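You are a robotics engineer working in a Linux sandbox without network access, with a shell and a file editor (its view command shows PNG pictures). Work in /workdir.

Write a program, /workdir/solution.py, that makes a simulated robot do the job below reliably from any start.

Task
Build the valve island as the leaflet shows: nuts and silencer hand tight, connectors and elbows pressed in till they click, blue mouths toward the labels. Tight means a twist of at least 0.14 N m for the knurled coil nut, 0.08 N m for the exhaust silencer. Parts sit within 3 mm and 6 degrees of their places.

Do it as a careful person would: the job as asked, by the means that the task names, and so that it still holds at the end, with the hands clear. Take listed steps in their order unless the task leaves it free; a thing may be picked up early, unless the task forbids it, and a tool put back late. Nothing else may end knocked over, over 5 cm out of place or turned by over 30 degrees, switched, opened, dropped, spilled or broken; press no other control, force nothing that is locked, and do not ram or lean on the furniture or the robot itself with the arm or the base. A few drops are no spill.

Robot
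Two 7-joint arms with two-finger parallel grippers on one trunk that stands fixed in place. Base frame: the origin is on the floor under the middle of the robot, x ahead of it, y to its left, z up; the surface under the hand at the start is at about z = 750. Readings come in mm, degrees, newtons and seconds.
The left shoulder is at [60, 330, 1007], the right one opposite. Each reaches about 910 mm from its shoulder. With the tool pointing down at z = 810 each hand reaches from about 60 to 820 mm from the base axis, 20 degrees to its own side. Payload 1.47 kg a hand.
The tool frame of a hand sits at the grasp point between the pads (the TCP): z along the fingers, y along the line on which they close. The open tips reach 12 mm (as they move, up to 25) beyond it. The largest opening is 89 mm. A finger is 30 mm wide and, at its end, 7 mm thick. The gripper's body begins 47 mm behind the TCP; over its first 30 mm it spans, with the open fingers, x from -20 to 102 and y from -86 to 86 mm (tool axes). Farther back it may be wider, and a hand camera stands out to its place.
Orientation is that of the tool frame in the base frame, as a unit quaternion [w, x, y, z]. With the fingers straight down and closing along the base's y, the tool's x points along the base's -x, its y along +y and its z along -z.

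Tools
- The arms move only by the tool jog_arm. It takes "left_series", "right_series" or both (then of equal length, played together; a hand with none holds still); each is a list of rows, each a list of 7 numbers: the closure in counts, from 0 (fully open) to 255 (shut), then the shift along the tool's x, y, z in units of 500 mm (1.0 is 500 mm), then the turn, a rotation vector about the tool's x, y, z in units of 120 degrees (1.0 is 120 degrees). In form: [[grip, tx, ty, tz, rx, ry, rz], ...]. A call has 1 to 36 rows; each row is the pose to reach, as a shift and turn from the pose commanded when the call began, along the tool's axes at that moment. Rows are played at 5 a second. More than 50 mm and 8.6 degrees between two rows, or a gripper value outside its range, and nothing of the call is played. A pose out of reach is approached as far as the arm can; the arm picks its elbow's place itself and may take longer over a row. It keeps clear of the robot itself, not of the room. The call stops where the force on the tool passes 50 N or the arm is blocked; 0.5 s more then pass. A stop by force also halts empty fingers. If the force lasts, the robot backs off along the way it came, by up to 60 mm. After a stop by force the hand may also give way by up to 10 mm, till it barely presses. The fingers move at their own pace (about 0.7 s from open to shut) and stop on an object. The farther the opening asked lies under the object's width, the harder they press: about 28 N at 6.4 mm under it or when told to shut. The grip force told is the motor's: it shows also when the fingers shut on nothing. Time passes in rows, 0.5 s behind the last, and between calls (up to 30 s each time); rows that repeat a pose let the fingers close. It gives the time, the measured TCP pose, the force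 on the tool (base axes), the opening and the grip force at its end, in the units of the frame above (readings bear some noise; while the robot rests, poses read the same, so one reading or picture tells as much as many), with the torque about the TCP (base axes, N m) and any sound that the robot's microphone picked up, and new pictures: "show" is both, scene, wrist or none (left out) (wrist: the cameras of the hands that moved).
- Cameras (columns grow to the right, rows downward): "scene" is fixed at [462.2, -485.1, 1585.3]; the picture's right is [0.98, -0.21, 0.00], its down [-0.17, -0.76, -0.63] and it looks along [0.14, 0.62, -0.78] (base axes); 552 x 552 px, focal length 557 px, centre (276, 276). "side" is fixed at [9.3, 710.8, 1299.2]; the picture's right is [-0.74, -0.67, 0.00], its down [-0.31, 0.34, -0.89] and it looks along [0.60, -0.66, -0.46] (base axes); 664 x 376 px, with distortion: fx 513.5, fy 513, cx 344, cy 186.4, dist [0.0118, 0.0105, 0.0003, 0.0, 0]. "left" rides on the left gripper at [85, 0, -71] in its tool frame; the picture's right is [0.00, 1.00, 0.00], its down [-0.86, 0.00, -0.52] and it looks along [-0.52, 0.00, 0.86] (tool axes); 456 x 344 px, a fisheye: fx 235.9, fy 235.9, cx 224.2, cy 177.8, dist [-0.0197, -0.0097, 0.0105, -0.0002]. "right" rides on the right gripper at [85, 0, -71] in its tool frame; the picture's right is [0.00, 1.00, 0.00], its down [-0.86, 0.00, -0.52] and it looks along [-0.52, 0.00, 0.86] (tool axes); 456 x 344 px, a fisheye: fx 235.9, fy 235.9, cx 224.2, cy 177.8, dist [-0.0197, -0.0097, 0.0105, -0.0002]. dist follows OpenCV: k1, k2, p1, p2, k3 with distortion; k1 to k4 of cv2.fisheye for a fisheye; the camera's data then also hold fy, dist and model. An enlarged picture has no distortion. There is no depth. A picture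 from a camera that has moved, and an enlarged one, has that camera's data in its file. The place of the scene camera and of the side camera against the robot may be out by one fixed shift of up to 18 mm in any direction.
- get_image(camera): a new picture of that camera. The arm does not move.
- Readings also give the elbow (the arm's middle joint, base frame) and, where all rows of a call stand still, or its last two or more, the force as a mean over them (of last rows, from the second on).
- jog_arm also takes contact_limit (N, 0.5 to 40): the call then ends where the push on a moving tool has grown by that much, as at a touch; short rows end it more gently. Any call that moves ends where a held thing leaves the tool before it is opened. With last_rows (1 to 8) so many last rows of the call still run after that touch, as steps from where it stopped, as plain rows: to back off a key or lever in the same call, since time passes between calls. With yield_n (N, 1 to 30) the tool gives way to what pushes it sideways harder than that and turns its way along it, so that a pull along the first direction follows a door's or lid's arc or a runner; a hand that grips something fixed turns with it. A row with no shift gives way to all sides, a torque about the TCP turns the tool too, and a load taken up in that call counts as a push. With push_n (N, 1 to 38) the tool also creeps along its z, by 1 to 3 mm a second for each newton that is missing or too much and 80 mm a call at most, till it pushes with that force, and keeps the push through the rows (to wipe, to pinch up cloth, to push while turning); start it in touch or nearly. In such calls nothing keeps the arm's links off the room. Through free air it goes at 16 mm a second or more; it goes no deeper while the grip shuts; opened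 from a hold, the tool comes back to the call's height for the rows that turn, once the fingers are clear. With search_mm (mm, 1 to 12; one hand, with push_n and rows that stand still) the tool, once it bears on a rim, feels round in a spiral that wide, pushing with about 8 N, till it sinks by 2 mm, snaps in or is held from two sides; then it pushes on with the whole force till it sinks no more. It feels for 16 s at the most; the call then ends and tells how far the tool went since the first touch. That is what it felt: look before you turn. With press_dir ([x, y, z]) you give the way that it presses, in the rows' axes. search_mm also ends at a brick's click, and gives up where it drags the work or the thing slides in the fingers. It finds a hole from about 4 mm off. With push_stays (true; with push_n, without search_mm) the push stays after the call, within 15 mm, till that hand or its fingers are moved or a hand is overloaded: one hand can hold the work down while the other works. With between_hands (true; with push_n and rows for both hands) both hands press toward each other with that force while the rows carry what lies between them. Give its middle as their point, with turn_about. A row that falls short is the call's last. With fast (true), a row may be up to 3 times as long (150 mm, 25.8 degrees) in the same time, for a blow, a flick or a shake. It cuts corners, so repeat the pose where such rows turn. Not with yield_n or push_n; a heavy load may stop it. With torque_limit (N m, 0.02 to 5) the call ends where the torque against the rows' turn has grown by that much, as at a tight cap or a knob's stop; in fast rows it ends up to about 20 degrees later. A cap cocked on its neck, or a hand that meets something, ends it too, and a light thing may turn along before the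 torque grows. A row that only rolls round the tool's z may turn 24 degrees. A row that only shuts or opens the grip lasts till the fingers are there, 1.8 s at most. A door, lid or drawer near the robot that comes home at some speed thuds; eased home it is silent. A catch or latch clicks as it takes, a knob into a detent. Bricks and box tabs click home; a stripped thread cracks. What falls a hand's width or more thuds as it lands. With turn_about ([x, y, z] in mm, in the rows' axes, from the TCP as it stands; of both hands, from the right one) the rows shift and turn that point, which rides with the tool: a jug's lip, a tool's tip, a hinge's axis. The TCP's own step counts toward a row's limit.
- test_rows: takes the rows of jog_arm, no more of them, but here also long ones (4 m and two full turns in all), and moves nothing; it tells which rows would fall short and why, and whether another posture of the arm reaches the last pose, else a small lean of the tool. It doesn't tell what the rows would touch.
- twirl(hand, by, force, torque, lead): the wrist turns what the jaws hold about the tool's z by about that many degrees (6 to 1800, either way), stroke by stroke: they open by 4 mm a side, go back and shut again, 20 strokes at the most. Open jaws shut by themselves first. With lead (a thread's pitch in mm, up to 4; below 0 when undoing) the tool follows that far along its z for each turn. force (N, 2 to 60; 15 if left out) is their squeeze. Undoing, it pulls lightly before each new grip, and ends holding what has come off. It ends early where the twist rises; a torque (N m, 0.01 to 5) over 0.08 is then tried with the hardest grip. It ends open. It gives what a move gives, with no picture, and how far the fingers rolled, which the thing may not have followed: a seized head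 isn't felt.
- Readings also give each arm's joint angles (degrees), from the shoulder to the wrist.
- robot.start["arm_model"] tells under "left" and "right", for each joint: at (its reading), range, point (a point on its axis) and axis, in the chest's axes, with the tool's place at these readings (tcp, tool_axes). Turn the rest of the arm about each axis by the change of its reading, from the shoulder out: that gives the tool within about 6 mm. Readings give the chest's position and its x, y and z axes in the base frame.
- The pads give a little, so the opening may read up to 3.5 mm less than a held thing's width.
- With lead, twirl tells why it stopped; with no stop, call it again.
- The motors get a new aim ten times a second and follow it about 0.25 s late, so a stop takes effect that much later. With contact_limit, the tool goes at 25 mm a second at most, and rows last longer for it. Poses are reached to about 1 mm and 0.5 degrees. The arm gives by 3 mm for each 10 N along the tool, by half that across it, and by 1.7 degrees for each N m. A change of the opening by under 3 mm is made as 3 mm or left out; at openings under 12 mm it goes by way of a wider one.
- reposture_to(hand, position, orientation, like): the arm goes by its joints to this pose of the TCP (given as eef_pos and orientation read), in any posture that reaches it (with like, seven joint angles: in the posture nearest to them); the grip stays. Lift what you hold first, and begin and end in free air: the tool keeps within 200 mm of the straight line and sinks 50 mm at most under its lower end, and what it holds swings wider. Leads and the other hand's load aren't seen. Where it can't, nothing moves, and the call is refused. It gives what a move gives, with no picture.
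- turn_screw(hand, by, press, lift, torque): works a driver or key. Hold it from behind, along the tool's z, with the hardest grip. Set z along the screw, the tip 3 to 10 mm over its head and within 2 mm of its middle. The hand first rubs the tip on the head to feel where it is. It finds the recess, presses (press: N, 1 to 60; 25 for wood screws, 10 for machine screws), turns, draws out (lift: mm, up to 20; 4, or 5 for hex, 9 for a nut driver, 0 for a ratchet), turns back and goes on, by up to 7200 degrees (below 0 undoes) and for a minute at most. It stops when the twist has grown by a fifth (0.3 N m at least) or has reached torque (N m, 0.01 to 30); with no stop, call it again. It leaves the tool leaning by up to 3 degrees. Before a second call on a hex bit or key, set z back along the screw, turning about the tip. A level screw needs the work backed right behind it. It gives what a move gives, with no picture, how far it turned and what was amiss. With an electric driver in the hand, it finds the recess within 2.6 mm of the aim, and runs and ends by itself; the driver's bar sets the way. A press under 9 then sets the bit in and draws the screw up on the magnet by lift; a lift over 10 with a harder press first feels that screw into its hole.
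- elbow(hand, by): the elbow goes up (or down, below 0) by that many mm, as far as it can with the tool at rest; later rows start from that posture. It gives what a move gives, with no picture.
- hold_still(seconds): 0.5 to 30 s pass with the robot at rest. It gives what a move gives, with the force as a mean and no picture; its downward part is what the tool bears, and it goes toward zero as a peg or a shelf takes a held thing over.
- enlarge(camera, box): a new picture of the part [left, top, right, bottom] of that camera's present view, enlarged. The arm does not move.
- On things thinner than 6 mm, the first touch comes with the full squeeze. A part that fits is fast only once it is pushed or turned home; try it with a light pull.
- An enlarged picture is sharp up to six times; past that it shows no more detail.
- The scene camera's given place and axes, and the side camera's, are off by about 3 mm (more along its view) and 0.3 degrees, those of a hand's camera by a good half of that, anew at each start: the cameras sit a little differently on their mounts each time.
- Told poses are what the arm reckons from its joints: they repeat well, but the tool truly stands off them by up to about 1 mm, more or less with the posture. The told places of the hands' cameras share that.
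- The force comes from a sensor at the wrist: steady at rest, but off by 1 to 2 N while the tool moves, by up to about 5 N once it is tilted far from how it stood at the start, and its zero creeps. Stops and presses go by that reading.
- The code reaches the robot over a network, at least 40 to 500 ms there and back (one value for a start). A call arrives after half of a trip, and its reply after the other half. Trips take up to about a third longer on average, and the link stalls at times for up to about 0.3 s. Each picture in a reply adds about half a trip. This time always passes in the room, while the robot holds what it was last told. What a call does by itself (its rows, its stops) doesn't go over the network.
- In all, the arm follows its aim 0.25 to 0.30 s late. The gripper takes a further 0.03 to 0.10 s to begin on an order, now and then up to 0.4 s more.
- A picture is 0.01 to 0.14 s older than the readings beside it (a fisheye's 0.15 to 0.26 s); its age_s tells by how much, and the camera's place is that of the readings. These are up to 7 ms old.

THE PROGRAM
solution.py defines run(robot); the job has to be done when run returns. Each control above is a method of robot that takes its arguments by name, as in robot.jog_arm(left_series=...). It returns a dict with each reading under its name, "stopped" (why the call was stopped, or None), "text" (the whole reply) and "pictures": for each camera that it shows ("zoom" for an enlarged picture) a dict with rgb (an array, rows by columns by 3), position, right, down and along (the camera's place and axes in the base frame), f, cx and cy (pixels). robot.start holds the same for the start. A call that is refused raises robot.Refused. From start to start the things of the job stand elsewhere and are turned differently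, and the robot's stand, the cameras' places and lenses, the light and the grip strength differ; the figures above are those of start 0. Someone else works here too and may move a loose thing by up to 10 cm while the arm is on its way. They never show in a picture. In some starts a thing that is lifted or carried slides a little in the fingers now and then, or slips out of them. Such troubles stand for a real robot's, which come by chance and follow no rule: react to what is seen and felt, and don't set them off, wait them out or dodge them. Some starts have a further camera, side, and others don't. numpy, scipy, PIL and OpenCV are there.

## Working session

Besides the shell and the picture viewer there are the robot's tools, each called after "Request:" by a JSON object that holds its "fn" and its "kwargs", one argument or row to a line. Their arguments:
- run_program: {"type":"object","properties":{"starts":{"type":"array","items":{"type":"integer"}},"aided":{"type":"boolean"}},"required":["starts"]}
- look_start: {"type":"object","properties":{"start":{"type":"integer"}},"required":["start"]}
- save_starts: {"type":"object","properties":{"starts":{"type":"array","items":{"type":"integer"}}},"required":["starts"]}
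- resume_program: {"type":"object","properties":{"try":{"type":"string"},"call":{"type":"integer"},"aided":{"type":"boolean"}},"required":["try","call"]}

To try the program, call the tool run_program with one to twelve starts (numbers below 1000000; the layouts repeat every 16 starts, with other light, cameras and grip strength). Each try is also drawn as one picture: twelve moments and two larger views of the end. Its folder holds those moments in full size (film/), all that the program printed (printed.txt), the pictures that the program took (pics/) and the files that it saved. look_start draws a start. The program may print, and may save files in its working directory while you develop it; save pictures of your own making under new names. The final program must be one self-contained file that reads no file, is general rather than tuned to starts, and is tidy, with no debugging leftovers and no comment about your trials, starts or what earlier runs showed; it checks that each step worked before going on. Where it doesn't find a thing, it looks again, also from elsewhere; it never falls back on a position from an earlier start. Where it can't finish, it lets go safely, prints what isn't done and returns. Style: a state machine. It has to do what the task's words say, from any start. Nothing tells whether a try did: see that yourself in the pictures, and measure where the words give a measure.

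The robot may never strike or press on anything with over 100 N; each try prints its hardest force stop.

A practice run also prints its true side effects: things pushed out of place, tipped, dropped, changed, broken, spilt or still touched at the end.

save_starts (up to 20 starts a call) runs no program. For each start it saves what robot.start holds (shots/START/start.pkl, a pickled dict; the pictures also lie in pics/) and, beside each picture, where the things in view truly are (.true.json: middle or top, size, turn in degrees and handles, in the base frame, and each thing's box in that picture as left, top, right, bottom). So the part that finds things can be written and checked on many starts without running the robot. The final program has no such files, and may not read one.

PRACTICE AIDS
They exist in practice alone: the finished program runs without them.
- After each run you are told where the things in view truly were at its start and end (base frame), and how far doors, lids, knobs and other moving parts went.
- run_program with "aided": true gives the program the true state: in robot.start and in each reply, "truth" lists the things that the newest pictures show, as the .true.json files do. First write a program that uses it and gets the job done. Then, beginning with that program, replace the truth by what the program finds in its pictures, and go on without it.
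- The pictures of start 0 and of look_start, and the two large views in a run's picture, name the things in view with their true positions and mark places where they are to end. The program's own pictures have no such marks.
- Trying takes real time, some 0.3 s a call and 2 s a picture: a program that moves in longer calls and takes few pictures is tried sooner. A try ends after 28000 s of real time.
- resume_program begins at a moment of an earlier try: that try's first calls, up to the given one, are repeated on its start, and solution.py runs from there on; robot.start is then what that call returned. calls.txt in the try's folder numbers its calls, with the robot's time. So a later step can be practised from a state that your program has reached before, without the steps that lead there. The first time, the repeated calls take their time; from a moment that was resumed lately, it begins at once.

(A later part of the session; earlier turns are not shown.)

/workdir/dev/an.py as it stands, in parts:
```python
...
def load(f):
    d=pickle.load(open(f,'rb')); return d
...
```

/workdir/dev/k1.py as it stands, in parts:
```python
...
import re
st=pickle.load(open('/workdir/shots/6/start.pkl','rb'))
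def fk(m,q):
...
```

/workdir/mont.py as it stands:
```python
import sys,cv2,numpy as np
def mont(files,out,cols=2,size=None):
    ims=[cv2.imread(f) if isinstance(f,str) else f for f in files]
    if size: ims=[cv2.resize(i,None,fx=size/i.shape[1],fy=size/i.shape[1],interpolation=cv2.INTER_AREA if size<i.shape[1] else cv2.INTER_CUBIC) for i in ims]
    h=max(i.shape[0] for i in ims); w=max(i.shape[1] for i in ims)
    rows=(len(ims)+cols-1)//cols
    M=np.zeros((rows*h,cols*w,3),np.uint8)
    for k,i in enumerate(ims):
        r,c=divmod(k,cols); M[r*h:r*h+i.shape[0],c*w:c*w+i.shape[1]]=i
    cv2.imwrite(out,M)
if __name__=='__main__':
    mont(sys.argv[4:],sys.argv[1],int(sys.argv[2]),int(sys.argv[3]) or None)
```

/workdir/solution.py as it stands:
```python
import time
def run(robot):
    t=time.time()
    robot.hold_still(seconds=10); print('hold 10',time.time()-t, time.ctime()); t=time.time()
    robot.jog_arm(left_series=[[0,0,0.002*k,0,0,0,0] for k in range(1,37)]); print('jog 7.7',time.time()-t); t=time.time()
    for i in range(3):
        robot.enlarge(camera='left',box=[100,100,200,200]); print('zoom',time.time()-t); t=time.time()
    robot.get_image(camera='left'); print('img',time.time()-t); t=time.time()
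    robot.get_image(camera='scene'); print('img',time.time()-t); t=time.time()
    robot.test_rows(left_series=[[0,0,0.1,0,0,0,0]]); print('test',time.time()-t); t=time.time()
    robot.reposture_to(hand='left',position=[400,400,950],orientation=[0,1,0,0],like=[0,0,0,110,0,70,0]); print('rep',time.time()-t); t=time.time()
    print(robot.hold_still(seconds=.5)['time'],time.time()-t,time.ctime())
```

View /workdir/tmp/a.png

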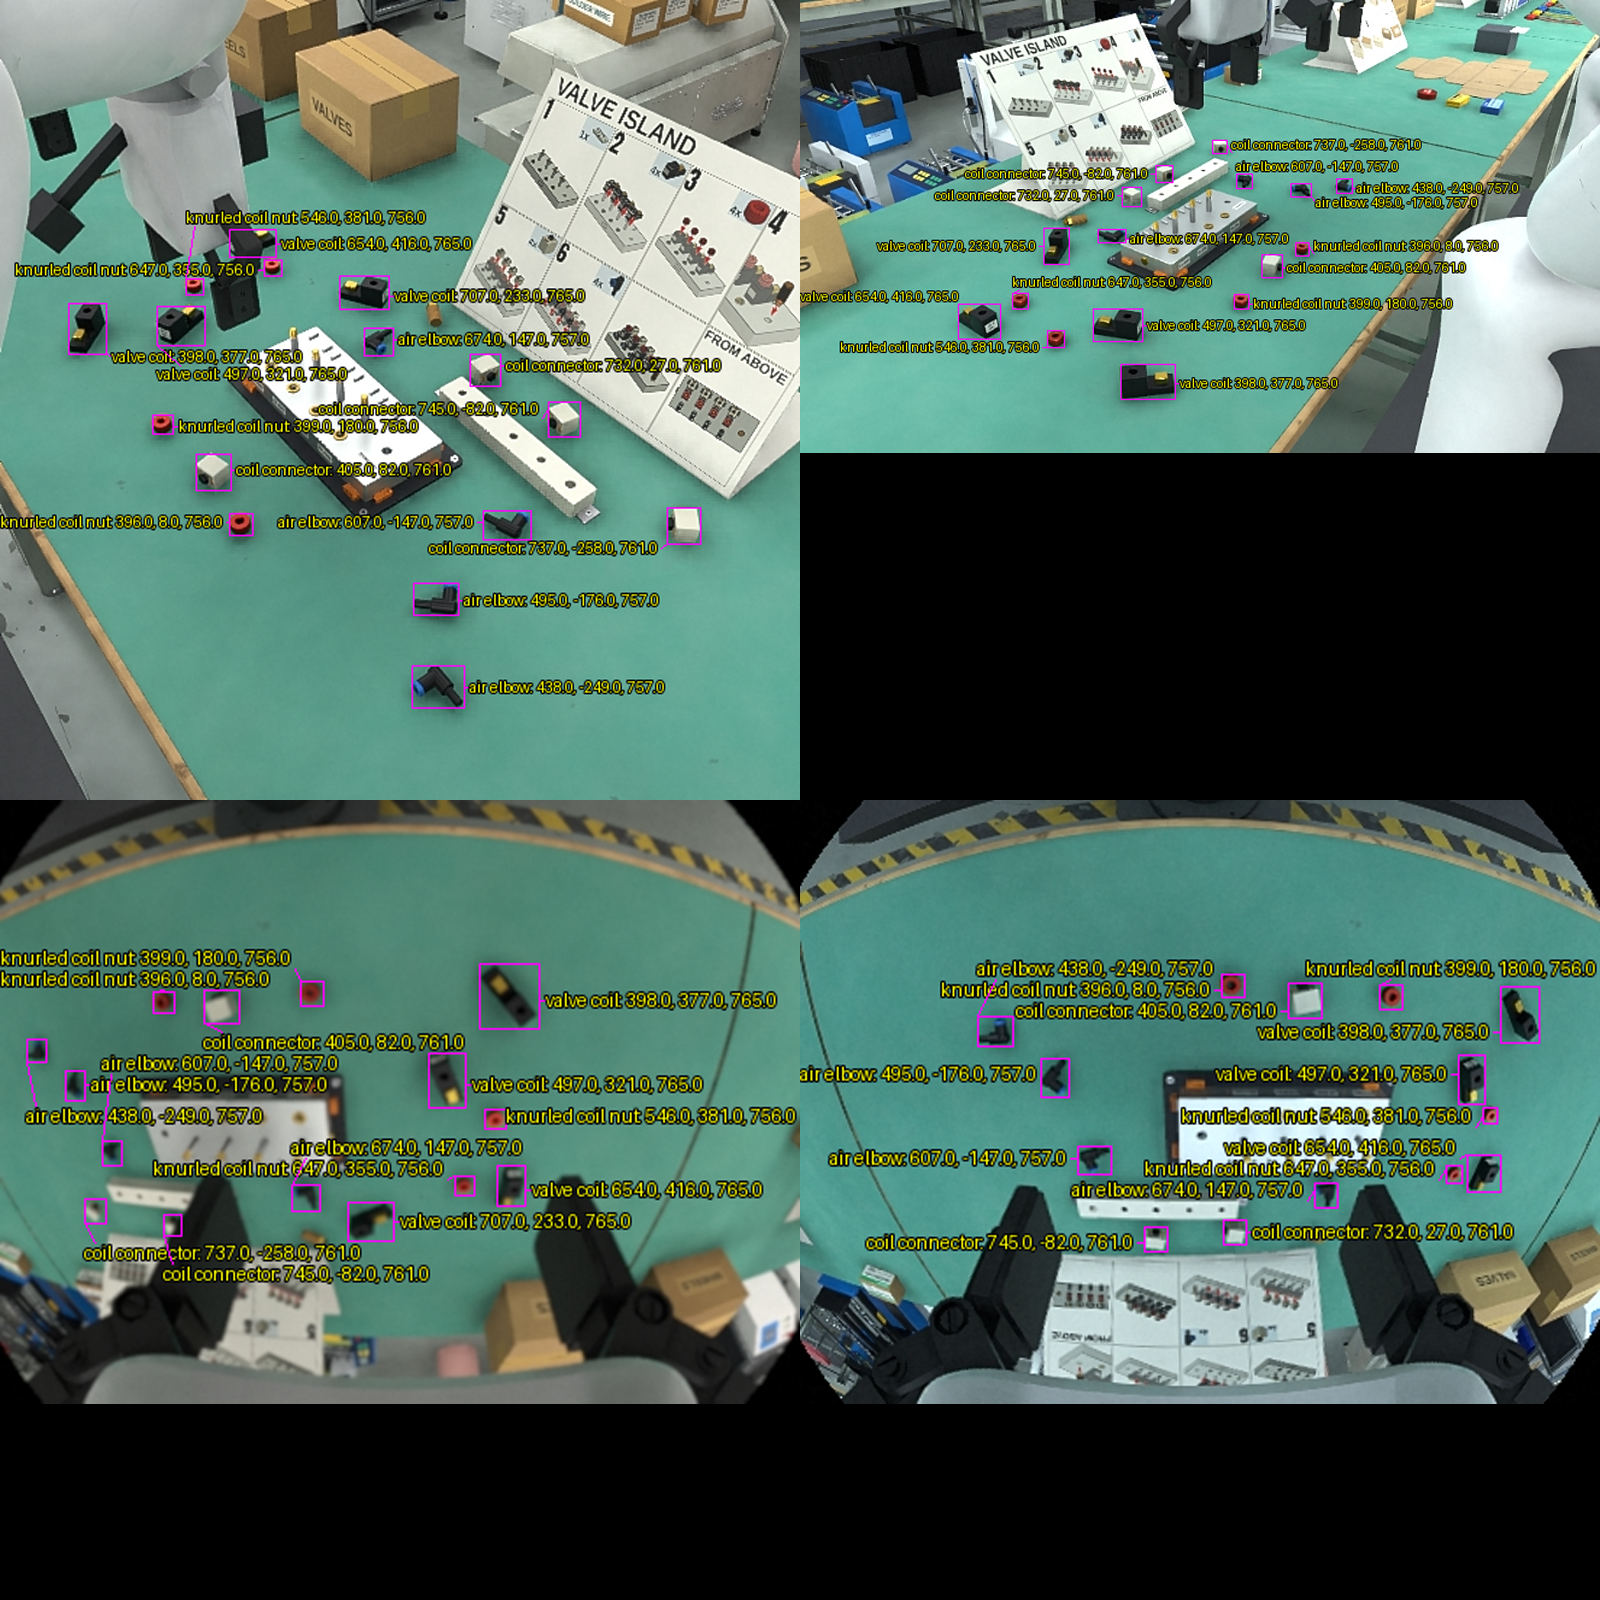

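```bash
cd /workdir && python3 -c "
import pickle,numpy as np
np.set_printoptions(precision=3,suppress=True,linewidth=170)
for s in (6,1):
  st=pickle.load(open(f'shots/{s}/start.pkl','rb'))
  print([k for k in st])
  for h in('left','right'):
    m=st['arm_model'][h]
    for k,v in m.items(): print(h,k,np.array(v).tolist())
  print({k:(v if k!='rgb' else v.shape) for k,v in st['pictures']['left'].items()})
"; cat dev/e4.py; cat dev/m3.py dev/m4.py dev/m5.py
```

```text
['stopped', 'text', 'time', 'left_eef_pos', 'left_orientation', 'left_force', 'left_wrist_torque', 'left_gripper_width', 'left_gripper_force', 'left_joint angles', 'left_elbow', 'right_eef_pos', 'right_orientation', 'right_force', 'right_wrist_torque', 'right_gripper_width', 'right_gripper_force', 'right_joint angles', 'right_elbow', 'chest position', 'chest axes', 'pictures', 'arm_model']
left at [50.53, -34.05, -27.54, 123.89, -15.11, 87.13, -152.25]
left range [[-175.0, 175.0], [-116.0, 118.0], [-175.0, 175.0], [-3.0, 181.0], [-175.0, 175.0], [-95.0, 178.0], [-175.0, 175.0]]
left point [[60.0, 330.0, 0.0], [60.0, 330.0, 0.0], [-44.3, 456.6, 242.8], [-1.0, 442.3, 268.8], [313.9, 298.1, 326.5], [313.9, 298.1, 326.5], [381.2, 262.6, 229.5]]
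left axis [[0.0, 0.0, -1.0], [0.7719, 0.6357, 0.0], [0.3559, -0.4322, -0.8286], [0.4409, 0.8594, -0.2589], [-0.8825, 0.4677, 0.0498], [0.4684, 0.8835, 0.0015], [-0.0009, -0.0012, 1.0]]
left slides [False, False, False, False, False, False, False]
left tcp [381.3, 262.8, 79.7]
left tool_axes [[-1.0, 0.0032, -0.0009], [0.0032, 1.0, 0.0012], [0.0009, 0.0012, -1.0]]
right at [38.4, -5.8, 3.89, 104.42, 0.43, 81.29, -137.81]
right range [[-175.0, 175.0], [-116.0, 118.0], [-175.0, 175.0], [-3.0, 181.0], [-175.0, 175.0], [-95.0, 178.0], [-175.0, 175.0]]
right point [[60.0, -330.0, 0.0], [60.0, -330.0, 0.0], [36.8, -348.4, 291.5], [75.4, -313.2, 296.8], [334.5, -77.5, 322.0], [334.5, -77.5, 322.0], [390.8, -26.4, 225.1]]
right axis [[0.0, 0.0, 1.0], [-0.6212, 0.7837, 0.0], [-0.0792, -0.0628, 0.9949], [-0.6726, 0.74, -0.0069], [0.7323, 0.6642, -0.1501], [-0.6718, 0.7408, 0.0005], [0.0006, 0.0013, -1.0]]
right slides [False, False, False, False, False, False, False]
right tcp [390.9, -26.2, 75.3]
right tool_axes [[-1.0, -0.0002, -0.0006], [-0.0002, 1.0, 0.0013], [0.0006, 0.0013, -1.0]]
{'position': array([ 296.5,  263.4, 1157.2]), 'right': array([0.005, 1.   , 0.001]), 'down': array([ 0.855, -0.005,  0.519]), 'along': array([ 0.519, -0.002, -0.855]), 'f': 235.9, 'cx': 224.2, 'cy': 177.8, 'fy': 235.9, 'dist': array([-0.02 , -0.01 ,  0.011, -0.   ]), 'model': 'fisheye', 'age_s': 0.205, 'rgb': (344, 456, 3)}
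['stopped', 'text', 'time', 'left_eef_pos', 'left_orientation', 'left_force', 'left_wrist_torque', 'left_gripper_width', 'left_gripper_force', 'left_joint angles', 'left_elbow', 'right_eef_pos', 'right_orientation', 'right_force', 'right_wrist_torque', 'right_gripper_width', 'right_gripper_force', 'right_joint angles', 'right_elbow', 'chest position', 'chest axes', 'pictures', 'arm_model']
left at [36.87, -23.71, -15.74, 122.93, -6.33, 80.07, -156.57]
left range [[-175.0, 175.0], [-116.0, 118.0], [-175.0, 175.0], [-3.0, 181.0], [-175.0, 175.0], [-95.0, 178.0], [-175.0, 175.0]]
left point [[60.0, 330.0, 0.0], [60.0, 330.0, 0.0], [-34.3, 400.7, 268.3], [11.3, 384.3, 288.6], [336.3, 252.3, 305.2], [336.3, 252.3, 305.2], [405.9, 222.0, 208.2]]
left axis [[0.0, 0.0, -1.0], [0.6, 0.8, 0.0], [0.3217, -0.2413, -0.9156], [0.3789, 0.919, -0.1091], [-0.9032, 0.3929, 0.1729], [0.3988, 0.917, -0.0004], [0.0005, 0.0002, 1.0]]
left slides [False, False, False, False, False, False, False]
left tcp [405.8, 222.0, 58.4]
left tool_axes [[-1.0, 0.0013, 0.0005], [0.0013, 1.0, -0.0002], [-0.0005, -0.0002, -1.0]]
right at [47.99, -18.84, -11.06, 118.6, -3.61, 79.95, -141.86]
right range [[-175.0, 175.0], [-116.0, 118.0], [-175.0, 175.0], [-3.0, 181.0], [-175.0, 175.0], [-95.0, 178.0], [-175.0, 175.0]]
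right point [[60.0, -330.0, 0.0], [60.0, -330.0, 0.0], [-3.3, -400.3, 277.3], [36.8, -370.8, 293.9], [315.7, -158.0, 310.2], [315.7, -158.0, 310.2], [375.4, -111.1, 213.2]]
right axis [[0.0, 0.0, 1.0], [-0.743, 0.6693, 0.0], [-0.2161, -0.2399, 0.9464], [-0.6077, 0.7918, 0.0619], [0.7744, 0.608, -0.1749], [-0.6176, 0.7865, 0.0], [-0.0002, -0.0002, -1.0]]
right slides [False, False, False, False, False, False, False]
right tcp [375.4, -111.1, 63.4]
right tool_axes [[-1.0, 0.0, 0.0002], [0.0, 1.0, -0.0002], [-0.0002, -0.0002, -1.0]]
{'position': array([ 321.1,  222.1, 1135.7]), 'right': array([0.001, 1.   , 0.   ]), 'down': array([ 0.856, -0.001,  0.517]), 'along': array([ 0.517, -0.001, -0.856]), 'f': 235.9, 'cx': 224.2, 'cy': 177.8, 'fy': 235.9, 'dist': array([-0.02 , -0.01 ,  0.011, -0.   ]), 'model': 'fisheye', 'age_s': 0.215, 'rgb': (344, 456, 3)}
def run(robot):
    b=B(robot); h='left'
    rep(b,'right',[300,-450,1000],down(0),[-20,-30,0,130,0,70,150])
    rep(b,h,[330,300,900],down(180),[5,-30,0,130,0,70,0])
    for i in range(4): short(b.call('hold_still',seconds=.5),h)
    print('zero rows')
    for i in range(3): jog(b,h,[[0,0,0,0,0,0,0]])
    print('0.2 mm steps')
    for i in range(6): jog(b,h,[[0,.2/500,0,0,0,0,0]])
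    print('0.5 mm steps back')
    for i in range(4): jog(b,h,[[0,-.5/500,0,0,0,0,0]]*2)
    print('big')
    jog(b,h,[[0,0,0,40/500,0,0,0],[0,0,0,80/500,0,0,0]])
    for i in range(4): short(b.call('hold_still',seconds=.5),h)
    for g in (0,130,190,250):
        b.grip(h,g,2)
        print('touch',g)
        z=b.pose(h)[0][2]; d=z-(785 if g else 772)
        jog(b,h,[[g,0,0,d/500,0,0,0]]*2)
        jog(b,h,[[g,0,0,k*1/500,0,0,0] for k in range(1,17)],contact_limit=3)
        short(b.call('hold_still',seconds=.5),h)
        jog(b,h,[[g,0,0,0,0,0,0]]*2)
        jog(b,h,[[g,0,0,-1/500,0,0,0]]*2)
        jog(b,h,[[g,0,0,-30/500,0,0,0]]*2)
    b.g[h]=0
    b.move(h,[330,300,950],down(180))
    rep(b,h,[500,100,950],down(0),[30,0,0,110,0,70,-150])
    rep(b,h,[500,400,950],down(-60),[0,0,0,110,0,70,120])
    rep(b,h,[500,400,950],down(-60),[-40,0,40,110,0,70,120])
    r=b.call('elbow',hand=h,by=30); short(r,h)
    # side views of the right hand with the left camera
    rep(b,h,[420,330,1000],down(0),[0,0,0,110,0,70,-170])
    rep(b,'right',[480,-130,950],down(0),[30,0,0,110,0,70,-150])
    Rl=down(-90)@Ry(-59)
    cam=np.array([480,130,1010]); rep(b,h,cam-Rl@[85,0,-71],Rl)
    for yaw in (0,-90):
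        b.move('right',[480,-130,950],down(yaw))
        for g in (0,190):
            b.grip('right',g,2); b.call('hold_still',seconds=.5)
            b.zoom_at(h,b.pose('right')[0]+[0,0,15],55,f'gs_{yaw}_{g}')
        b.zoom_at(h,b.pose('right')[0]+[0,0,100],130,f'gw_{yaw}')
from met import *
def tool(d):
    s=d['state']; q=s['right_orientation']; M=np.eye(4); M[:3,:3]=Rot.from_quat([*q[1:],q[0]]).as_matrix(); M[:3,3]=s['right_eef_pos']; return M
def pts(n,axis,L):
    d=load(f'/workdir/runs/007_start6/{n}.pkl'); c=d['pic']; Mi=np.linalg.inv(tool(d)); o=ap(Mi,c['position'])
    for name,u,v,val in L:
        r=Mi[:3,:3]@ray(c,u*456/640,v*456/640); val=val*np.sign(o[axis]); print(n,name,o+r*(val-o[axis])/r[axis])
pts('gs_0_190',1,[('tipL',881-640,109,17.5),('tipR',1046-640,109,17.5),('padend',881-640,316,17.5),('ribL',922-640,140,23),('ribR',1005-640,140,23),('knuckL',889-640,400,26),('bodyL',803-640,500,45),('bodyR',1085-640,500,45),('bodytop',950-640,480,30)])
pts('gw_0',1,[('cam1',1425-1280,243,16),('cam2',1458-1280,222,16),('cam3',1484-1280,240,16),('cam4',1462-1280,272,16),('strut',1540-1280,310,6),('box1',1650-1280,247,20),('box2',1691-1280,250,20),('box3',1691-1280,308,20),('fl1',1540-1280,372,0),('fl2',1659-1280,372,0),('fl3',1659-1280,410,0),('w',1415-1280,480,0)])
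pts('gs_-90_190',0,[('tip out',869-640,759-640,16),('tip in',895-640,759-640,16),('pad',905-640,766-640,15),('rib',836-640,815-640,8.5),('rib R',1087-640,817-640,8.5),('tip outR',1056-640,759-640,16),('joint',818-640,990-640,15),('joint top',846-640,962-640,15),('outer',653-640,1100-640,8),('outer2',690-640,1200-640,8),('body',697-640,1200-640,20),('body top',800-640,1122-640,18)])
pts('gs_-90_0',0,[('tip out',57,823-640,16),('pad',98,832-640,15),('rib',31,878-640,8.5),('tipR',587,827-640,16)])
pts('gw_-90',0,[('cam',1570-1280,866-640,90),('cam',1631-1280,866-640,90),('body',1515-1280,850-640,15),('body',1527-1280,985-640,10),('knob',1515-1280,1015-640,0)])
from met import *
P=lambda n,r='005':load(f'/workdir/runs/{r}_start6/{n}.pkl')['pic']
V=[P('stripA_0'),P('stripB_0'),P('stripA_90'),P('stripB_90')]
par=dict(x=681,y=8,z=775,yaw=-90,pitch=41.5,big=166,r=4.8,rb=6,x0=-21,x1=186,w=16.5,h=25,**{f'c{k}':0 for k in range(6)})
def scene(p,i):
    M=camT(V[i])@vec2T([p[f'c{k}'] for k in range(6)]); B=T(p['x'],p['y'],p['z'],p['yaw'])
    S=[(boxv(p['x0'],p['x1'],-p['w'],p['w'],-p['h'],0,1),'w'),(rod([(p['rb'],0),(p['rb'],.01)],(p['big'],0,0),n=24),'hole')]
    S+=[(rod([(p['r'],0),(p['r'],.01)],(k*p['pitch'],0,0),n=24),'hole') for k in range(4)]
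    return M,[(ap(B,v),c) for v,c in S]
par=fit(V,scene,par,[k for k in par if k not in('c2',)],rngs=(10,8,5,3,3),prior={'c1':(0,.5)},show='/workdir/tmp/a.png')
c=P('stripB_0')
print('leaflet foot',onz(c,0,885-456,750),onz(c,450,872-456,750))
c=P('manA_0','004'); print('base plate',onz(c,300,5,756),onz(c,420,343,756), 'clamp',onz(c,337,42,756),onz(c,404,68,768))
c=P('manA_270','004'); print('base plate',onz(c,1388-1368,20,756),onz(c,1807-1368,20,756),'clamps',onz(c,1410-1368,57,768),onz(c,1416-1368,118,768),onz(c,1458-1368,2,768),onz(c,1526-1368,25,768),onz(c,1788-1368,60,768))
c=P('manB_270','004'); print('base plate',onz(c,1441-1368,840-456,756),onz(c,1753-1368,840-456,756))
c=P('stripA_0'); print('base corner',onz(c,1024-912,500-456,756),onz(c,1100-912,540-456,756))
c=P('manB_top'); print('base',onz(c,200,460-456,750),onz(c,200,508-456,756))
c=P('manA_top'); print('base screw',onz(c,439,489-456,756))
from met import *
def tool(s,h):
    q=s[h+'_orientation']; M=np.eye(4); M[:3,:3]=Rot.from_quat([*q[1:],q[0]]).as_matrix(); M[:3,3]=s[h+'_eef_pos']; return M
def rel(s,c,h):
    M=np.linalg.inv(tool(s,h))@camT(c); return np.r_[M[:3,3],M[:3,2]*100,M[:3,0]*100]
for run in('004','005'):
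  for h in('left','right'):
    A=[rel(d['state'],d['pic'],h) for d in map(load,glob.glob(f'/workdir/runs/{run}_start6/*.pkl')) if d['hand']==h]
    if A: print(run,h,len(A),np.mean(A,0),np.std(A,0))
for h in('left','right'):
    A=[]
    for s in range(36):
        d=load(f'/workdir/shots/{s}/start.pkl'); A.append(rel(d,d['pictures'][h],h))
    print(h,np.mean(A,0),np.std(A,0)); print(np.array(A)[:8])
```

```bash
mkdir -p /workdir/src && cd /workdir && cat > src/a_geo.py <<'EOF'
import cv2
import numpy as np
from scipy.spatial.transform import Rotation

# ---------------------------------------------------------------- frames (mm, degrees)

X, Y, Z = np.eye(3)


def shift(x=0.0, y=0.0, z=0.0):
    frame = np.eye(4)
    frame[:3, 3] = x, y, z
    return frame


def turn(vector):
    frame = np.eye(4)
    frame[:3, :3] = cv2.Rodrigues(np.radians(np.asarray(vector, float)))[0]
    return frame


def turn_vector(frame):
    return Rotation.from_matrix(frame[..., :3, :3]).as_rotvec(degrees=True)


def inv(frame):
    return np.linalg.inv(frame)


def carry(frame, points):
    """The points, given in the frame, in the frame's parent."""
    return np.asarray(points) @ np.swapaxes(frame[..., :3, :3], -1, -2) + frame[..., None, :3, 3].squeeze(
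        -2) if np.ndim(points) == 1 else np.asarray(points) @ np.swapaxes(frame[..., :3, :3], -1, -2) + frame[..., None, :3, 3]


def norm(vectors):
    return np.linalg.norm(vectors, axis=-1)


DOWN = turn(180 * Y)


class Kinematics:
    """Forward and inverse kinematics of one arm, for many postures at once."""

    def __init__(self, start, hand):
        model = start["arm_model"][hand]
        chest = shift(*start["chest position"])
        chest[:3, :3] = np.array(start["chest axes"]).T
        self.at = np.array(model["at"])
        self.low, self.high = np.array(model["range"]).T
        self.points = carry(chest, np.array(model["point"]))
        self.axes = np.array(model["axis"]) @ chest[:3, :3].T
        self.axes /= norm(self.axes)[:, None]
        tool = shift(*model["tcp"])
        tool[:3, :3] = Rotation.from_matrix(np.array(model["tool_axes"]).T).as_matrix()
        self.tool = chest @ tool
        twist = np.zeros((7, 4, 4))
        twist[:, :3, :3] = np.cross(self.axes[:, None], -np.eye(3))
        twist[:, :3, 3] = np.cross(self.points, self.axes)
        self.twist, self.twist2 = twist, twist @ twist

    def forward(self, joints):
        """Tool frames, and the points and axes of the seven joints."""
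        angle = np.radians(np.atleast_2d(joints) - self.at)[..., None, None]
        links = np.eye(4) + np.sin(angle) * self.twist + (1 - np.cos(angle)) * self.twist2
        for k in range(1, 7):
            links[:, k] = links[:, k - 1] @ links[:, k]
        axes = (links[..., :3, :3] @ self.axes[..., None])[..., 0]
        points = (links[..., :3, :3] @ self.points[..., None])[..., 0] + links[..., :3, 3]
        return links[:, 6] @ self.tool, points, axes

    def inverse(self, targets, seeds, steps=30, settle=0.3):
        """Postures for the tool frames, drawn toward an upright elbow, and whether each gets there."""
        joints = np.array(seeds, float)
        for step in range(steps + 1):
            tool, points, axes = self.forward(joints)
            error = np.c_[(targets[:, :3, 3] - tool[:, :3, 3]) / 300,
                          np.radians(turn_vector(targets @ np.swapaxes(tool, 1, 2) * 0 + targets[:, :4, :4] @ inv(tool)))]
            if step == steps:
                break
            jacobian = np.concatenate([np.cross(axes, tool[:, None, :3, 3] - points) / 300, axes], 2)
            rows = np.swapaxes(jacobian, 1, 2)
            wish = np.zeros_like(joints)
            if step < steps - 6:
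                wish[:, 2] = -settle * np.radians(joints[:, 2])
            rest = error - (rows @ wish[..., None])[..., 0]
            move = wish + (jacobian @ np.linalg.solve(rows @ jacobian + 1e-3 * np.eye(6), rest[..., None]))[..., 0]
            move *= np.minimum(1, 0.5 / (abs(move).max(1, keepdims=True) + 1e-9))
            joints += np.degrees(move)
            joints[:, [0, 2, 4, 6]] = (joints[:, [0, 2, 4, 6]] + 180) % 360 - 180
        return joints, norm(error) < 1e-3
EOF
cat > dev/base1.py <<'EOF'
import pickle
np.set_printoptions(precision=2,suppress=True,linewidth=170)
def Rz(a): return turn(a*Z)
def Ry(a): return turn(a*Y)
def Rx(a): return turn(a*X)
def quat(T):
    q=Rotation.from_matrix(T[:3,:3]).as_quat(); return [float(q[3]),float(q[0]),float(q[1]),float(q[2])]
def proj(c,P):
    d=np.asarray(P,float)-c['position']; x,y,z=d@c['right'],d@c['down'],d@c['along']
    if c.get('model')=='fisheye':
        r=np.hypot(x,y)+1e-9; t=np.arctan2(r,z); k=c['dist']; td=t*(1+k[0]*t**2+k[1]*t**4+k[2]*t**6+k[3]*t**8)
        return np.stack([c['cx']+c['f']*td*x/r,c['cy']+c['f']*td*y/r],-1)
    return np.stack([c['cx']+c['f']*x/z,c['cy']+c.get('fy',c['f'])*y/z],-1)
def counts(w): return float(np.clip(255*(1-w/88.9),0,255))
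class A:
    def __init__(s,robot,h,g=0):
        s.r=robot; s.h=h; s.last=dict(robot.start); s.g=g; s.cmd=s.meas()
        st=pickle.load(open('/workdir/shots/6/start.pkl','rb')); s.st=st
        s.k=Kinematics(robot.start if 'arm_model' in robot.start else st,h)
    def meas(s):
        q=s.last[s.h+'_orientation']; T=shift(*s.last[s.h+'_eef_pos']); T[:3,:3]=Rotation.from_quat([*q[1:],q[0]]).as_matrix(); return T
    def call(s,name,label='',**k):
        r=getattr(s.r,name)(**k); s.last.update(r); h=s.h
        t=[l for l in r['text'].split('\n') if not l.startswith(('left_','right_','chest','time','truth'))]
        if name not in('enlarge','get_image'):
            e=s.meas()@inv(s.cmd)
            print(f"{label or name:10s} t{r['time']:.1f} p{s.meas()[:3,3]} e{s.meas()[:3,3]-s.cmd[:3,3]}{turn_vector(e)} F{r[h+'_force']} M{r[h+'_wrist_torque']} w{r[h+'_gripper_width']}/{r[h+'_gripper_force']} J{np.round(r[h+'_joint angles']).astype(int).tolist()}",r['stopped'] or '',t or '')
        return r
    def ik(s,T):
        seeds=np.array([[a,0,0,100,b,70,c] for a in(0,40) for b in(-40,40) for c in(-120,0,120)],float)
        q,ok=s.k.inverse(np.repeat(T[None],len(seeds),0),seeds)
        ok&=((q>s.k.low+3)&(q<s.k.high-3)).all(1)
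        q=q[ok]; cur=np.array(s.last[s.h+'_joint angles'])
        return q[np.argmin(abs(q-cur).sum(1))]
    def go(s,T,like=None):
        like=s.ik(T) if like is None else like; s.cmd=T
        return s.call('reposture_to','go',hand=s.h,position=T[:3,3].tolist(),orientation=quat(T),like=[float(x) for x in like])
    def line(s,T,w=None,step=40,hold=1,label='line',**k):
        if w is not None: s.g=counts(w)
        D=inv(s.cmd)@T; d=D[:3,3]; rv=turn_vector(D); n=max(1,int(np.ceil(max(norm(d)/step,norm(rv)/8))))
        rows=[[s.g,*(d*i/n/500),*(rv*i/n/120)] for i in range(1,n+1)]; rows+=[rows[-1]]*hold
        s.cmd=T; r=s.call('jog_arm',label,**{s.h+'_series':np.array(rows[:36],float).tolist()},**k)
        if r['stopped'] or 'push_n' in k: s.cmd=s.meas()
        return r
    def up(s,d,**k): return s.line(shift(z=d)@s.cmd,**k)
    def grip(s,w,hold=1): return s.line(s.cmd,w,hold=hold,label='grip')
    def keep(s,name,p):
        cv2.imwrite(name+'.png',p['rgb'][...,::-1]); pickle.dump({'pic':p,'state':{k:v for k,v in s.last.items() if k not in('pictures','arm_model')},'hand':s.h},open(name+'.pkl','wb')); return p
    def img(s,name,cam=None):
        cam=cam or s.h; return s.keep(name,s.r.get_image(camera=cam)['pictures'][cam])
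    def zoom(s,P,half,name,cam=None):
        cam=cam or s.h; ref=s.st['pictures'][cam]
        if cam==s.h:
            T=s.meas(); R=T[:3,:3]; c=dict(ref,position=T[:3,3]+R@[85,0,-70.2],right=R@[0,1,0],down=R@[-.856,0,-.517],along=R@[-.517,0,.856])
        else: c=ref
        u,v=proj(c,P); half=min(170,c['f']*half/norm(c['position']-P)); H,W=ref['rgb'].shape[:2]; u=np.clip(u,half,W-half); v=np.clip(v,half,H-half)
        return s.keep(name,s.r.enlarge(camera=cam,box=[int(u-half),int(v-half),int(u+half),int(v+half)])['pictures']['zoom'])
    def hand(s,name,half=45): return s.zoom(carry(s.meas(),np.array([0,0,20.])),half,name)
    def truth(s,name,near):
        t=[x for x in s.last.get('truth',[]) if name in x['name']] if isinstance(s.last.get('truth'),list) else s.last.get('truth')
        return t
def tip(w): return 12+np.sqrt(55**2-(w/2-9)**2)-42.04
MAN=shift(562.7,161.3,780)@Rz(-90.1)
def station(i): return MAN@shift(45*i)
def vg(part,w,tipz,flip=0,y=0):
    """vertical grasp closing across part x; flip 0: camera on the part's -y side"""
    return part@shift(0,y,tipz+tip(w))@Rz(90+180*flip)@DOWN
EOF
cat > dev/e5.py <<'EOF'
def run(robot):
    r=A(robot,'right'); r.go(shift(300,-450,1000)@DOWN,[-20,-30,0,130,0,70,150])
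    a=A(robot,'left')
    coil=shift(484.2,315.5,750)@Rz(-67.4)
    G=vg(np.eye(4),22,10,1)
    a.go(shift(z=70)@coil@G); a.line(coil@G,40); a.grip(0); a.up(60); a.hand('coil_held')
    a.up(40)
    T=station(0)@G
    a.go(shift(z=60)@T); a.line(shift(z=44)@T); a.hand('coil_over')
    a.line(shift(z=-1)@T,step=3,contact_limit=8); a.call('hold_still',seconds=.5); a.hand('coil_on'); a.grip(32); a.up(60); a.zoom(carry(station(0),np.array([0,0,30.])),50,'coil_done')
    nut=shift(399.9,180.5,750)@Rz(-90); G=vg(np.eye(4),21,1.5,1)
    a.up(20); a.go(shift(z=70)@nut@G); a.line(nut@G,36); a.grip(0); a.up(60); a.hand('nut_held'); a.up(40)
    T=station(0)@shift(z=30)@G
    a.go(shift(z=40)@T); a.line(shift(z=14)@T); a.hand('nut_over')
    a.line(T,step=1,contact_limit=4); a.call('hold_still',seconds=.5); a.hand('nut_on')
    a.call('twirl',hand='left',by=720,force=15,torque=.18,lead=1.); a.cmd=a.meas(); a.hand('nut_twirled')
EOF
cat src/a_geo.py dev/base1.py dev/e5.py > solution.py
python3 - <<'EOF'
exec(open('/workdir/solution.py').read())
import time
class R: start=pickle.load(open('/workdir/shots/6/start.pkl','rb'))
a=A(R,'left')
print(a.k.forward(R.start['left_joint angles'])[0][0])
t=time.time(); print(a.ik(vg(shift(484.2,315.5,750)@Rz(-67.4),22,10,1)),a.ik(vg(station(0),22,10,1)),a.ik(vg(station(0),22,10,0)),time.time()-t)
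print(vg(station(0),22,10,1))
EOF
```

```text
[[  -1.      0.      0.    381.48]
 [   0.      1.      0.    262.56]
 [  -0.      0.     -1.   1086.73]
 [   0.      0.      0.      1.  ]]
[  3.91  10.61  -1.91 138.43   0.67  30.97  24.08] [ 19.25  22.84  -0.74 113.67   0.41  43.5   18.18] [  19.93   22.85   -1.47  113.65    0.82   43.51 -162.1 ] 0.021956205368041992
[[  1.    -0.    -0.   562.7 ]
 [ -0.    -1.     0.   161.3 ]
 [ -0.     0.    -1.   814.92]
 [  0.     0.     0.     1.  ]]
```

Request:
{"fn": "run_program", "kwargs": {
  "starts": [6],
  "aided": true
}}

```text
start 6: the program ran to its end; ended at 80 s after 31 calls; force stops 0; side effects: none; picture: runs/010_start6/film.png
truly, at the start (base frame, mm): valve coil middle [707.0, 233.0, 765.0], turned 31.0 degrees; valve coil middle [398.0, 377.0, 765.0], turned 133.0 degrees; valve coil middle [654.0, 416.0, 765.0], turned -92.0 degrees; valve coil middle [497.0, 321.0, 765.0], turned -67.0 degrees; knurled coil nut middle [396.0, 8.0, 756.0], turned 139.0 degrees; knurled coil nut middle [399.0, 180.0, 756.0], turned -107.0 degrees; knurled coil nut middle [647.0, 355.0, 756.0], turned 106.0 degrees; knurled coil nut middle [546.0, 381.0, 756.0], turned -36.0 degrees; coil connector middle [732.0, 27.0, 761.0], turned -96.0 degrees; coil connector middle [405.0, 82.0, 761.0], turned 114.0 degrees; coil connector middle [737.0, -258.0, 761.0], turned 137.0 degrees; coil connector middle [745.0, -82.0, 761.0], turned 171.0 degrees; air elbow middle [674.0, 147.0, 757.0], turned 94.0 degrees; air elbow middle [495.0, -176.0, 757.0], turned -135.0 degrees; air elbow middle [438.0, -249.0, 757.0], turned -2.0 degrees; air elbow middle [607.0, -147.0, 757.0], turned -162.0 degrees
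truly, at the end (base frame, mm): valve coil middle [707.0, 233.0, 765.0], turned 31.0 degrees; valve coil middle [398.0, 377.0, 765.0], turned 133.0 degrees; valve coil middle [654.0, 416.0, 765.0], turned -92.0 degrees; valve coil middle [577.0, 162.0, 797.0], turned -90.0 degrees; knurled coil nut middle [396.0, 8.0, 756.0], turned 139.0 degrees; knurled coil nut middle [562.0, 162.0, 822.0], turned -103.0 degrees; knurled coil nut middle [647.0, 355.0, 756.0], turned 106.0 degrees; knurled coil nut middle [546.0, 381.0, 756.0], turned -36.0 degrees; coil connector middle [732.0, 27.0, 761.0], turned -96.0 degrees; coil connector middle [405.0, 82.0, 761.0], turned 114.0 degrees; coil connector middle [737.0, -258.0, 761.0], turned 137.0 degrees; coil connector middle [745.0, -82.0, 761.0], turned 171.0 degrees; air elbow middle [674.0, 147.0, 757.0], turned 94.0 degrees; air elbow middle [495.0, -176.0, 757.0], turned -135.0 degrees; air elbow middle [438.0, -249.0, 757.0], turned -2.0 degrees; air elbow middle [607.0, -147.0, 757.0], turned -162.0 degrees
-0.  0.  0.] F[0.1, 0.0, -0.1] M[0.0, 0.01, 0.01] w31.8/0.1 J[18, 16, 1, 109, 0, 55, 18]  ["left joints allow a turn about the tool's z of: [200.0, -160.0]"]
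go         t29.8 p[399.9 180.7 846.6] e[0.   0.2  0.16][-0.11 -0.    0.  ] F[-0.3, -0.1, 0.2] M[0.01, -0.04, 0.0] w31.8/0.1 J[20, -7, 3, 147, 1, 40, 23]  
line       t31.0 p[399.7 180.5 776.3] e[-0.2   0.   -0.14][-0.11  0.11  0.  ] F[-0.1, 0.0, -0.3] M[0.0, -0.01, -0.01] w36.0/0.0 J[20, 4, 4, 149, 0, 26, 24]  ["left joints allow a turn about the tool's z of: [200.0, -150.0]"]
grip       t32.3 p[399.6 180.4 776.3] e[-0.3  -0.1  -0.14][-0.11  0.11  0.  ] F[-0.1, -0.1, -0.3] M[0.01, -0.02, -0.01] w20.6/27.6 J[20, 4, 4, 150, 0, 26, 24]  ["left joints allow a turn about the tool's z of: [200.0, -150.0]"]
line       t33.5 p[399.4 180.3 836.1] e[-0.5  -0.2  -0.34][-0.11  0.11  0.  ] F[-0.1, 0.0, -0.4] M[-0.01, -0.01, 0.0] w20.6/28.4 J[20, -6, 4, 148, 1, 38, 23]  ["left joints allow a turn about the tool's z of: [200.0, -150.0]"]
line       t34.7 p[399.9 179.9 876.7] e[ 0.   -0.6   0.26][-0.11  0.11  0.  ] F[-0.1, 0.0, -0.4] M[0.0, -0.01, 0.0] w20.6/27.7 J[20, -11, 4, 145, 1, 46, 23]  ["left joints allow a turn about the tool's z of: [200.0, -160.0]"]
go         t36.3 p[563.2 161.1 876.7] e[ 0.5  -0.2   0.26][-0.11  0.    0.1 ] F[-0.3, -0.1, -0.3] M[0.0, -0.04, 0.0] w20.6/27.5 J[17, 17, 2, 111, 0, 52, 19]  
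line       t37.3 p[563.1 161.2 850.9] e[ 0.4  -0.1   0.46][-0.11  0.11  0.1 ] F[-0.1, 0.1, -0.5] M[-0.02, -0.02, 0.0] w20.6/27.6 J[17, 19, 2, 112, -1, 49, 19]  ["left joints allow a turn about the tool's z of: [230.0, -190.0]"]
line       t39.6 p[562.8 161.3 843.9] e[0.1  0.   7.46][-0.11  0.11  0.1 ] F[0.1, -0.3, 0.1] M[0.04, 0.0, -0.01] w20.6/28.0 J[17, 20, 2, 112, -1, 48, 19] stopped in row 8 (left hand): the force on the tool changed by as much as was asked; the commanded pose now lies on the row's line, as far along as the tool got ["left joints allow a turn about the tool's z of: [230.0, -190.0]", "stopped in row 8 (left hand): the force on the tool changed by as much as was asked; the commanded pose now lies on the row's line, as far along as the tool got"]
hold_still t40.8 p[562.8 161.3 843.9] e[0. 0. 0.][-0.  0.  0.] F[0.0, -0.2, 0.0] M[0.05, -0.02, -0.01] w20.6/27.9 J[17, 20, 2, 112, -1, 48, 19]  
twirl      t80.2 p[561.6 160.7 842.3] e[-1.2 -0.6 -1.6][ -0.54  -0.18 179.88] F[0.0, 0.1, -0.2] M[-0.01, 0.0, 0.0] w31.5/0.0 J[-13, 24, 35, 113, -18, 49, -149]  ['fingers rolled: 720.0', 'strokes: 5']
```

```bash
cd /workdir/runs/010_start6 && cut -c1-230 printed.txt | head -14; python3 ../../mont.py ../../tmp/a.png 4 0 coil_held.png coil_over.png coil_on.png coil_done.png nut_held.png nut_over.png nut_on.png nut_twirled.png; ls . pics film; cat calls.txt | cut -c1-150 | tail -8
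```

```text
go         t6.3 p[ 300.3 -450.   999.8] e[ 0.3  0.  -0.2][ 0.   -0.11  0.  ] F[0.0, 0.1, 0.4] M[-0.01, -0.01, 0.0] w88.9/0.1 J[-39, -43, 10, 147, 7, 76, 146]  
go         t10.6 p[484.4 315.8 855.2] e[0.2  0.3  0.28][ 0.   -0.   -0.11] F[0.1, -0.1, -0.1] M[0.01, 0.0, -0.01] w88.9/0.0 J[19, 1, -17, 136, 0, 43, 24]  
line       t11.8 p[483.5 315.6 785. ] e[-0.7   0.1   0.08][ 0. -0. -0.] F[0.0, -0.1, -0.1] M[0.0, 0.01, 0.0] w39.9/0.1 J[18, 11, -16, 138, 6, 31, 20]  ["left joints allow a turn about the tool's z of: [200.0, -190.0]"]
grip       t13.2 p[483.6 315.6 785.2] e[-0.6   0.1   0.28][-0.09 -0.13 -0.11] F[-0.1, 0.0, 0.4] M[-0.03, -0.05, 0.0] w22.0/28.4 J[18, 11, -16, 138, 6, 31, 20]  ["left joints allow a turn about the tool's z of: [200.0, -190.0]"]
line       t14.4 p[483.6 315.7 844.6] e[-0.6   0.2  -0.32][ 0. -0. -0.] F[0.1, -0.1, -0.8] M[0.0, 0.02, 0.0] w22.0/28.1 J[18, 2, -16, 136, 1, 41, 24]  ["left joints allow a turn about the tool's z of: [200.0, -150.0]"]
line       t15.6 p[483.9 315.3 885.1] e[-0.3  -0.2   0.18][ 0. -0. -0.] F[0.2, 0.2, -0.9] M[-0.04, 0.04, 0.0] w22.0/28.1 J[18, -2, -16, 134, -1, 48, 25]  ["left joints allow a turn about the tool's z of: [200.0, -150.0]"]
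go         t17.7 p[562.6 162.4 874.4] e[-0.1   1.1  -0.52][-0.11  0.23  0.1 ] F[-0.1, 0.0, -1.2] M[0.0, 0.0, 0.0] w22.0/28.1 J[18, 17, 0, 111, 0, 52, 18]  
line       t19.5 p[562.6 161.1 858.9] e[-0.1  -0.2  -0.02][-0.11  0.11  0.1 ] F[0.0, 0.1, -0.7] M[-0.02, -0.01, 0.0] w22.0/28.0 J[18, 19, 0, 112, 0, 50, 18]  ["left joints allow a turn about the tool's z of: [230.0, -190.0]"]
line       t23.4 p[563.  161.3 817.4] e[0.3  0.   3.48][-0.11  0.11  0.1 ] F[-0.3, 0.3, 0.2] M[-0.03, -0.01, 0.0] w22.0/27.8 J[18, 23, 0, 113, 0, 44, 18] stopped in row 16 (left hand): the force on the tool changed by as much as w
hold_still t24.5 p[563.  161.2 817.4] e[ 0.  -0.1  0. ][-0.  0.  0.] F[-0.4, 0.2, 0.3] M[-0.02, -0.03, 0.01] w22.0/28.2 J[18, 23, 0, 113, 0, 44, 19]  
grip       t25.9 p[563.  161.2 817.3] e[ 0.  -0.1 -0.1][-0.  0.  0.] F[0.1, -0.1, 0.0] M[0.01, 0.02, 0.0] w31.8/0.1 J[18, 23, 0, 113, 0, 44, 19]  ["left joints allow a turn about the tool's z of: [230.0, -190.0]"]
line       t27.1 p[562.8 161.  877.8] e[-0.2 -0.3  0.4][-0.   -0.11  0.  ] F[0.2, 0.1, -0.2] M[-0.02, 0.05, 0.0] w31.8/0.1 J[18, 17, 1, 111, 0, 52, 19]  ["left joints allow a turn about the tool's z of: [200.0, -160.0]"]
line       t28.3 p[562.8 161.4 897.3] e[-0.2  0.1 -0.1][-0.  0.  0.] F[0.1, 0.0, -0.1] M[0.0, 0.01, 0.01] w31.8/0.1 J[18, 16, 1, 109, 0, 55, 18]  ["left joints allow a turn about the tool's z of: [200.0, -160.0]"]
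go         t29.8 p[399.9 180.7 846.6] e[0.   0.2  0.16][-0.11 -0.    0.  ] F[-0.3, -0.1, 0.2] M[0.01, -0.04, 0.0] w31.8/0.1 J[20, -7, 3, 147, 1, 40, 23]  
.:
calls.txt
coil_done.pkl
coil_done.png
coil_held.pkl
coil_held.png
coil_on.pkl
coil_on.png
coil_over.pkl
coil_over.png
film
film.png
nut_held.pkl
nut_held.png
nut_on.pkl
nut_on.png
nut_over.pkl
nut_over.png
nut_twirled.pkl
nut_twirled.png
pics
printed.txt
solution.py

film:
00_0s.png
01_6s.png
02_6s.png
03_12s.png
04_18s.png
05_23s.png
06_23s.png
07_30s.png
08_36s.png
09_80s.png
10_80s.png
11_80s.png

pics:
000_left.json
000_left.png
000_right.json
000_right.png
000_scene.json
000_scene.png
000_side.json
000_side.png
008_zoom.json
008_zoom.png
013_zoom.json
013_zoom.png
017_zoom.json
017_zoom.png
020_zoom.json
020_zoom.png
027_zoom.json
027_zoom.png
032_zoom.json
032_zoom.png
035_zoom.json
035_zoom.png
038_zoom.json
038_zoom.png
24 36.3 s reposture_to
25 37.3 s jog_arm
26 37.4 s enlarge
27 39.6 s jog_arm
28 40.8 s hold_still
29 40.9 s enlarge
30 80.2 s twirl
31 80.3 s enlarge
```

View /workdir/tmp/a.png

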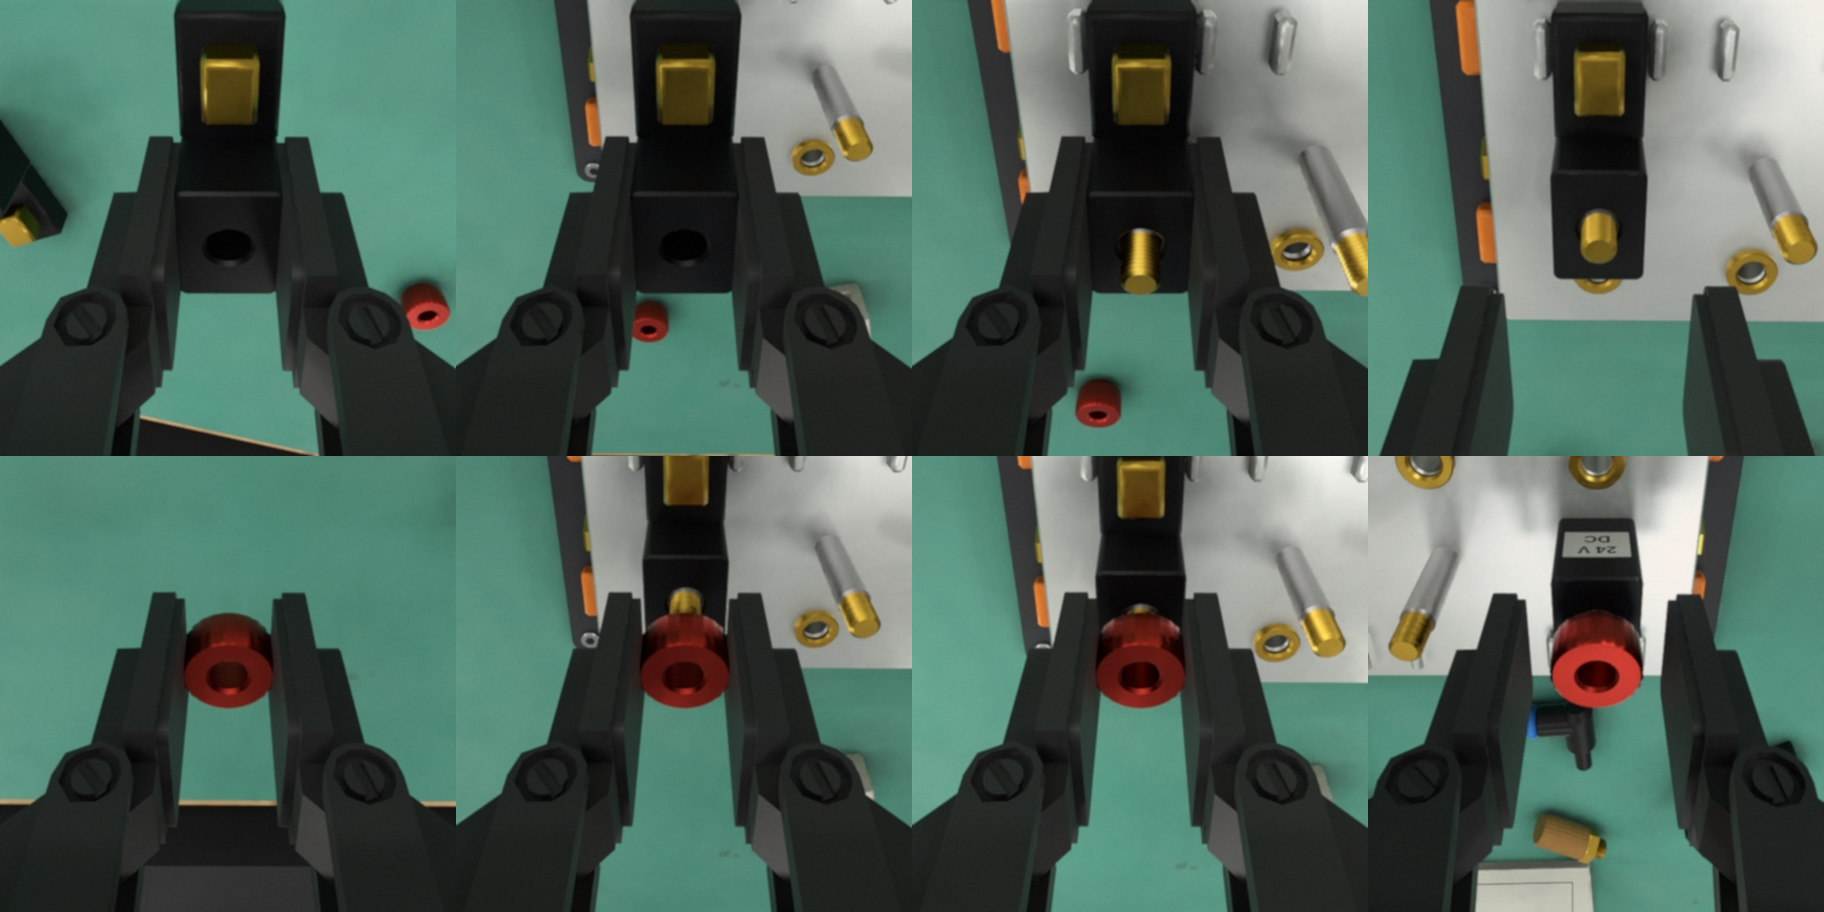

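```bash
cd /workdir && cat > dev/e6.py <<'EOF'
def run(robot):
    a=A(robot,'left',g=counts(31.5))
    print(robot.start.keys())
    for i in range(3):
        r=a.call('twirl',hand='left',by=720,force=15,torque=.18,lead=1.); a.cmd=a.meas(); a.hand(f'nut_twirled{i}')
        print([t for t in r['truth'] if 'nut' in t['name']] if 'truth' in r else None)
        print({k:v for k,v in r.items() if not k.startswith(('left','right','truth','text','pictures'))})
        if 'stop' in r['text'] or 'twist' in r['text']: break
EOF
cat src/a_geo.py dev/base1.py dev/e6.py > solution.py
```

```text
(no output)
```

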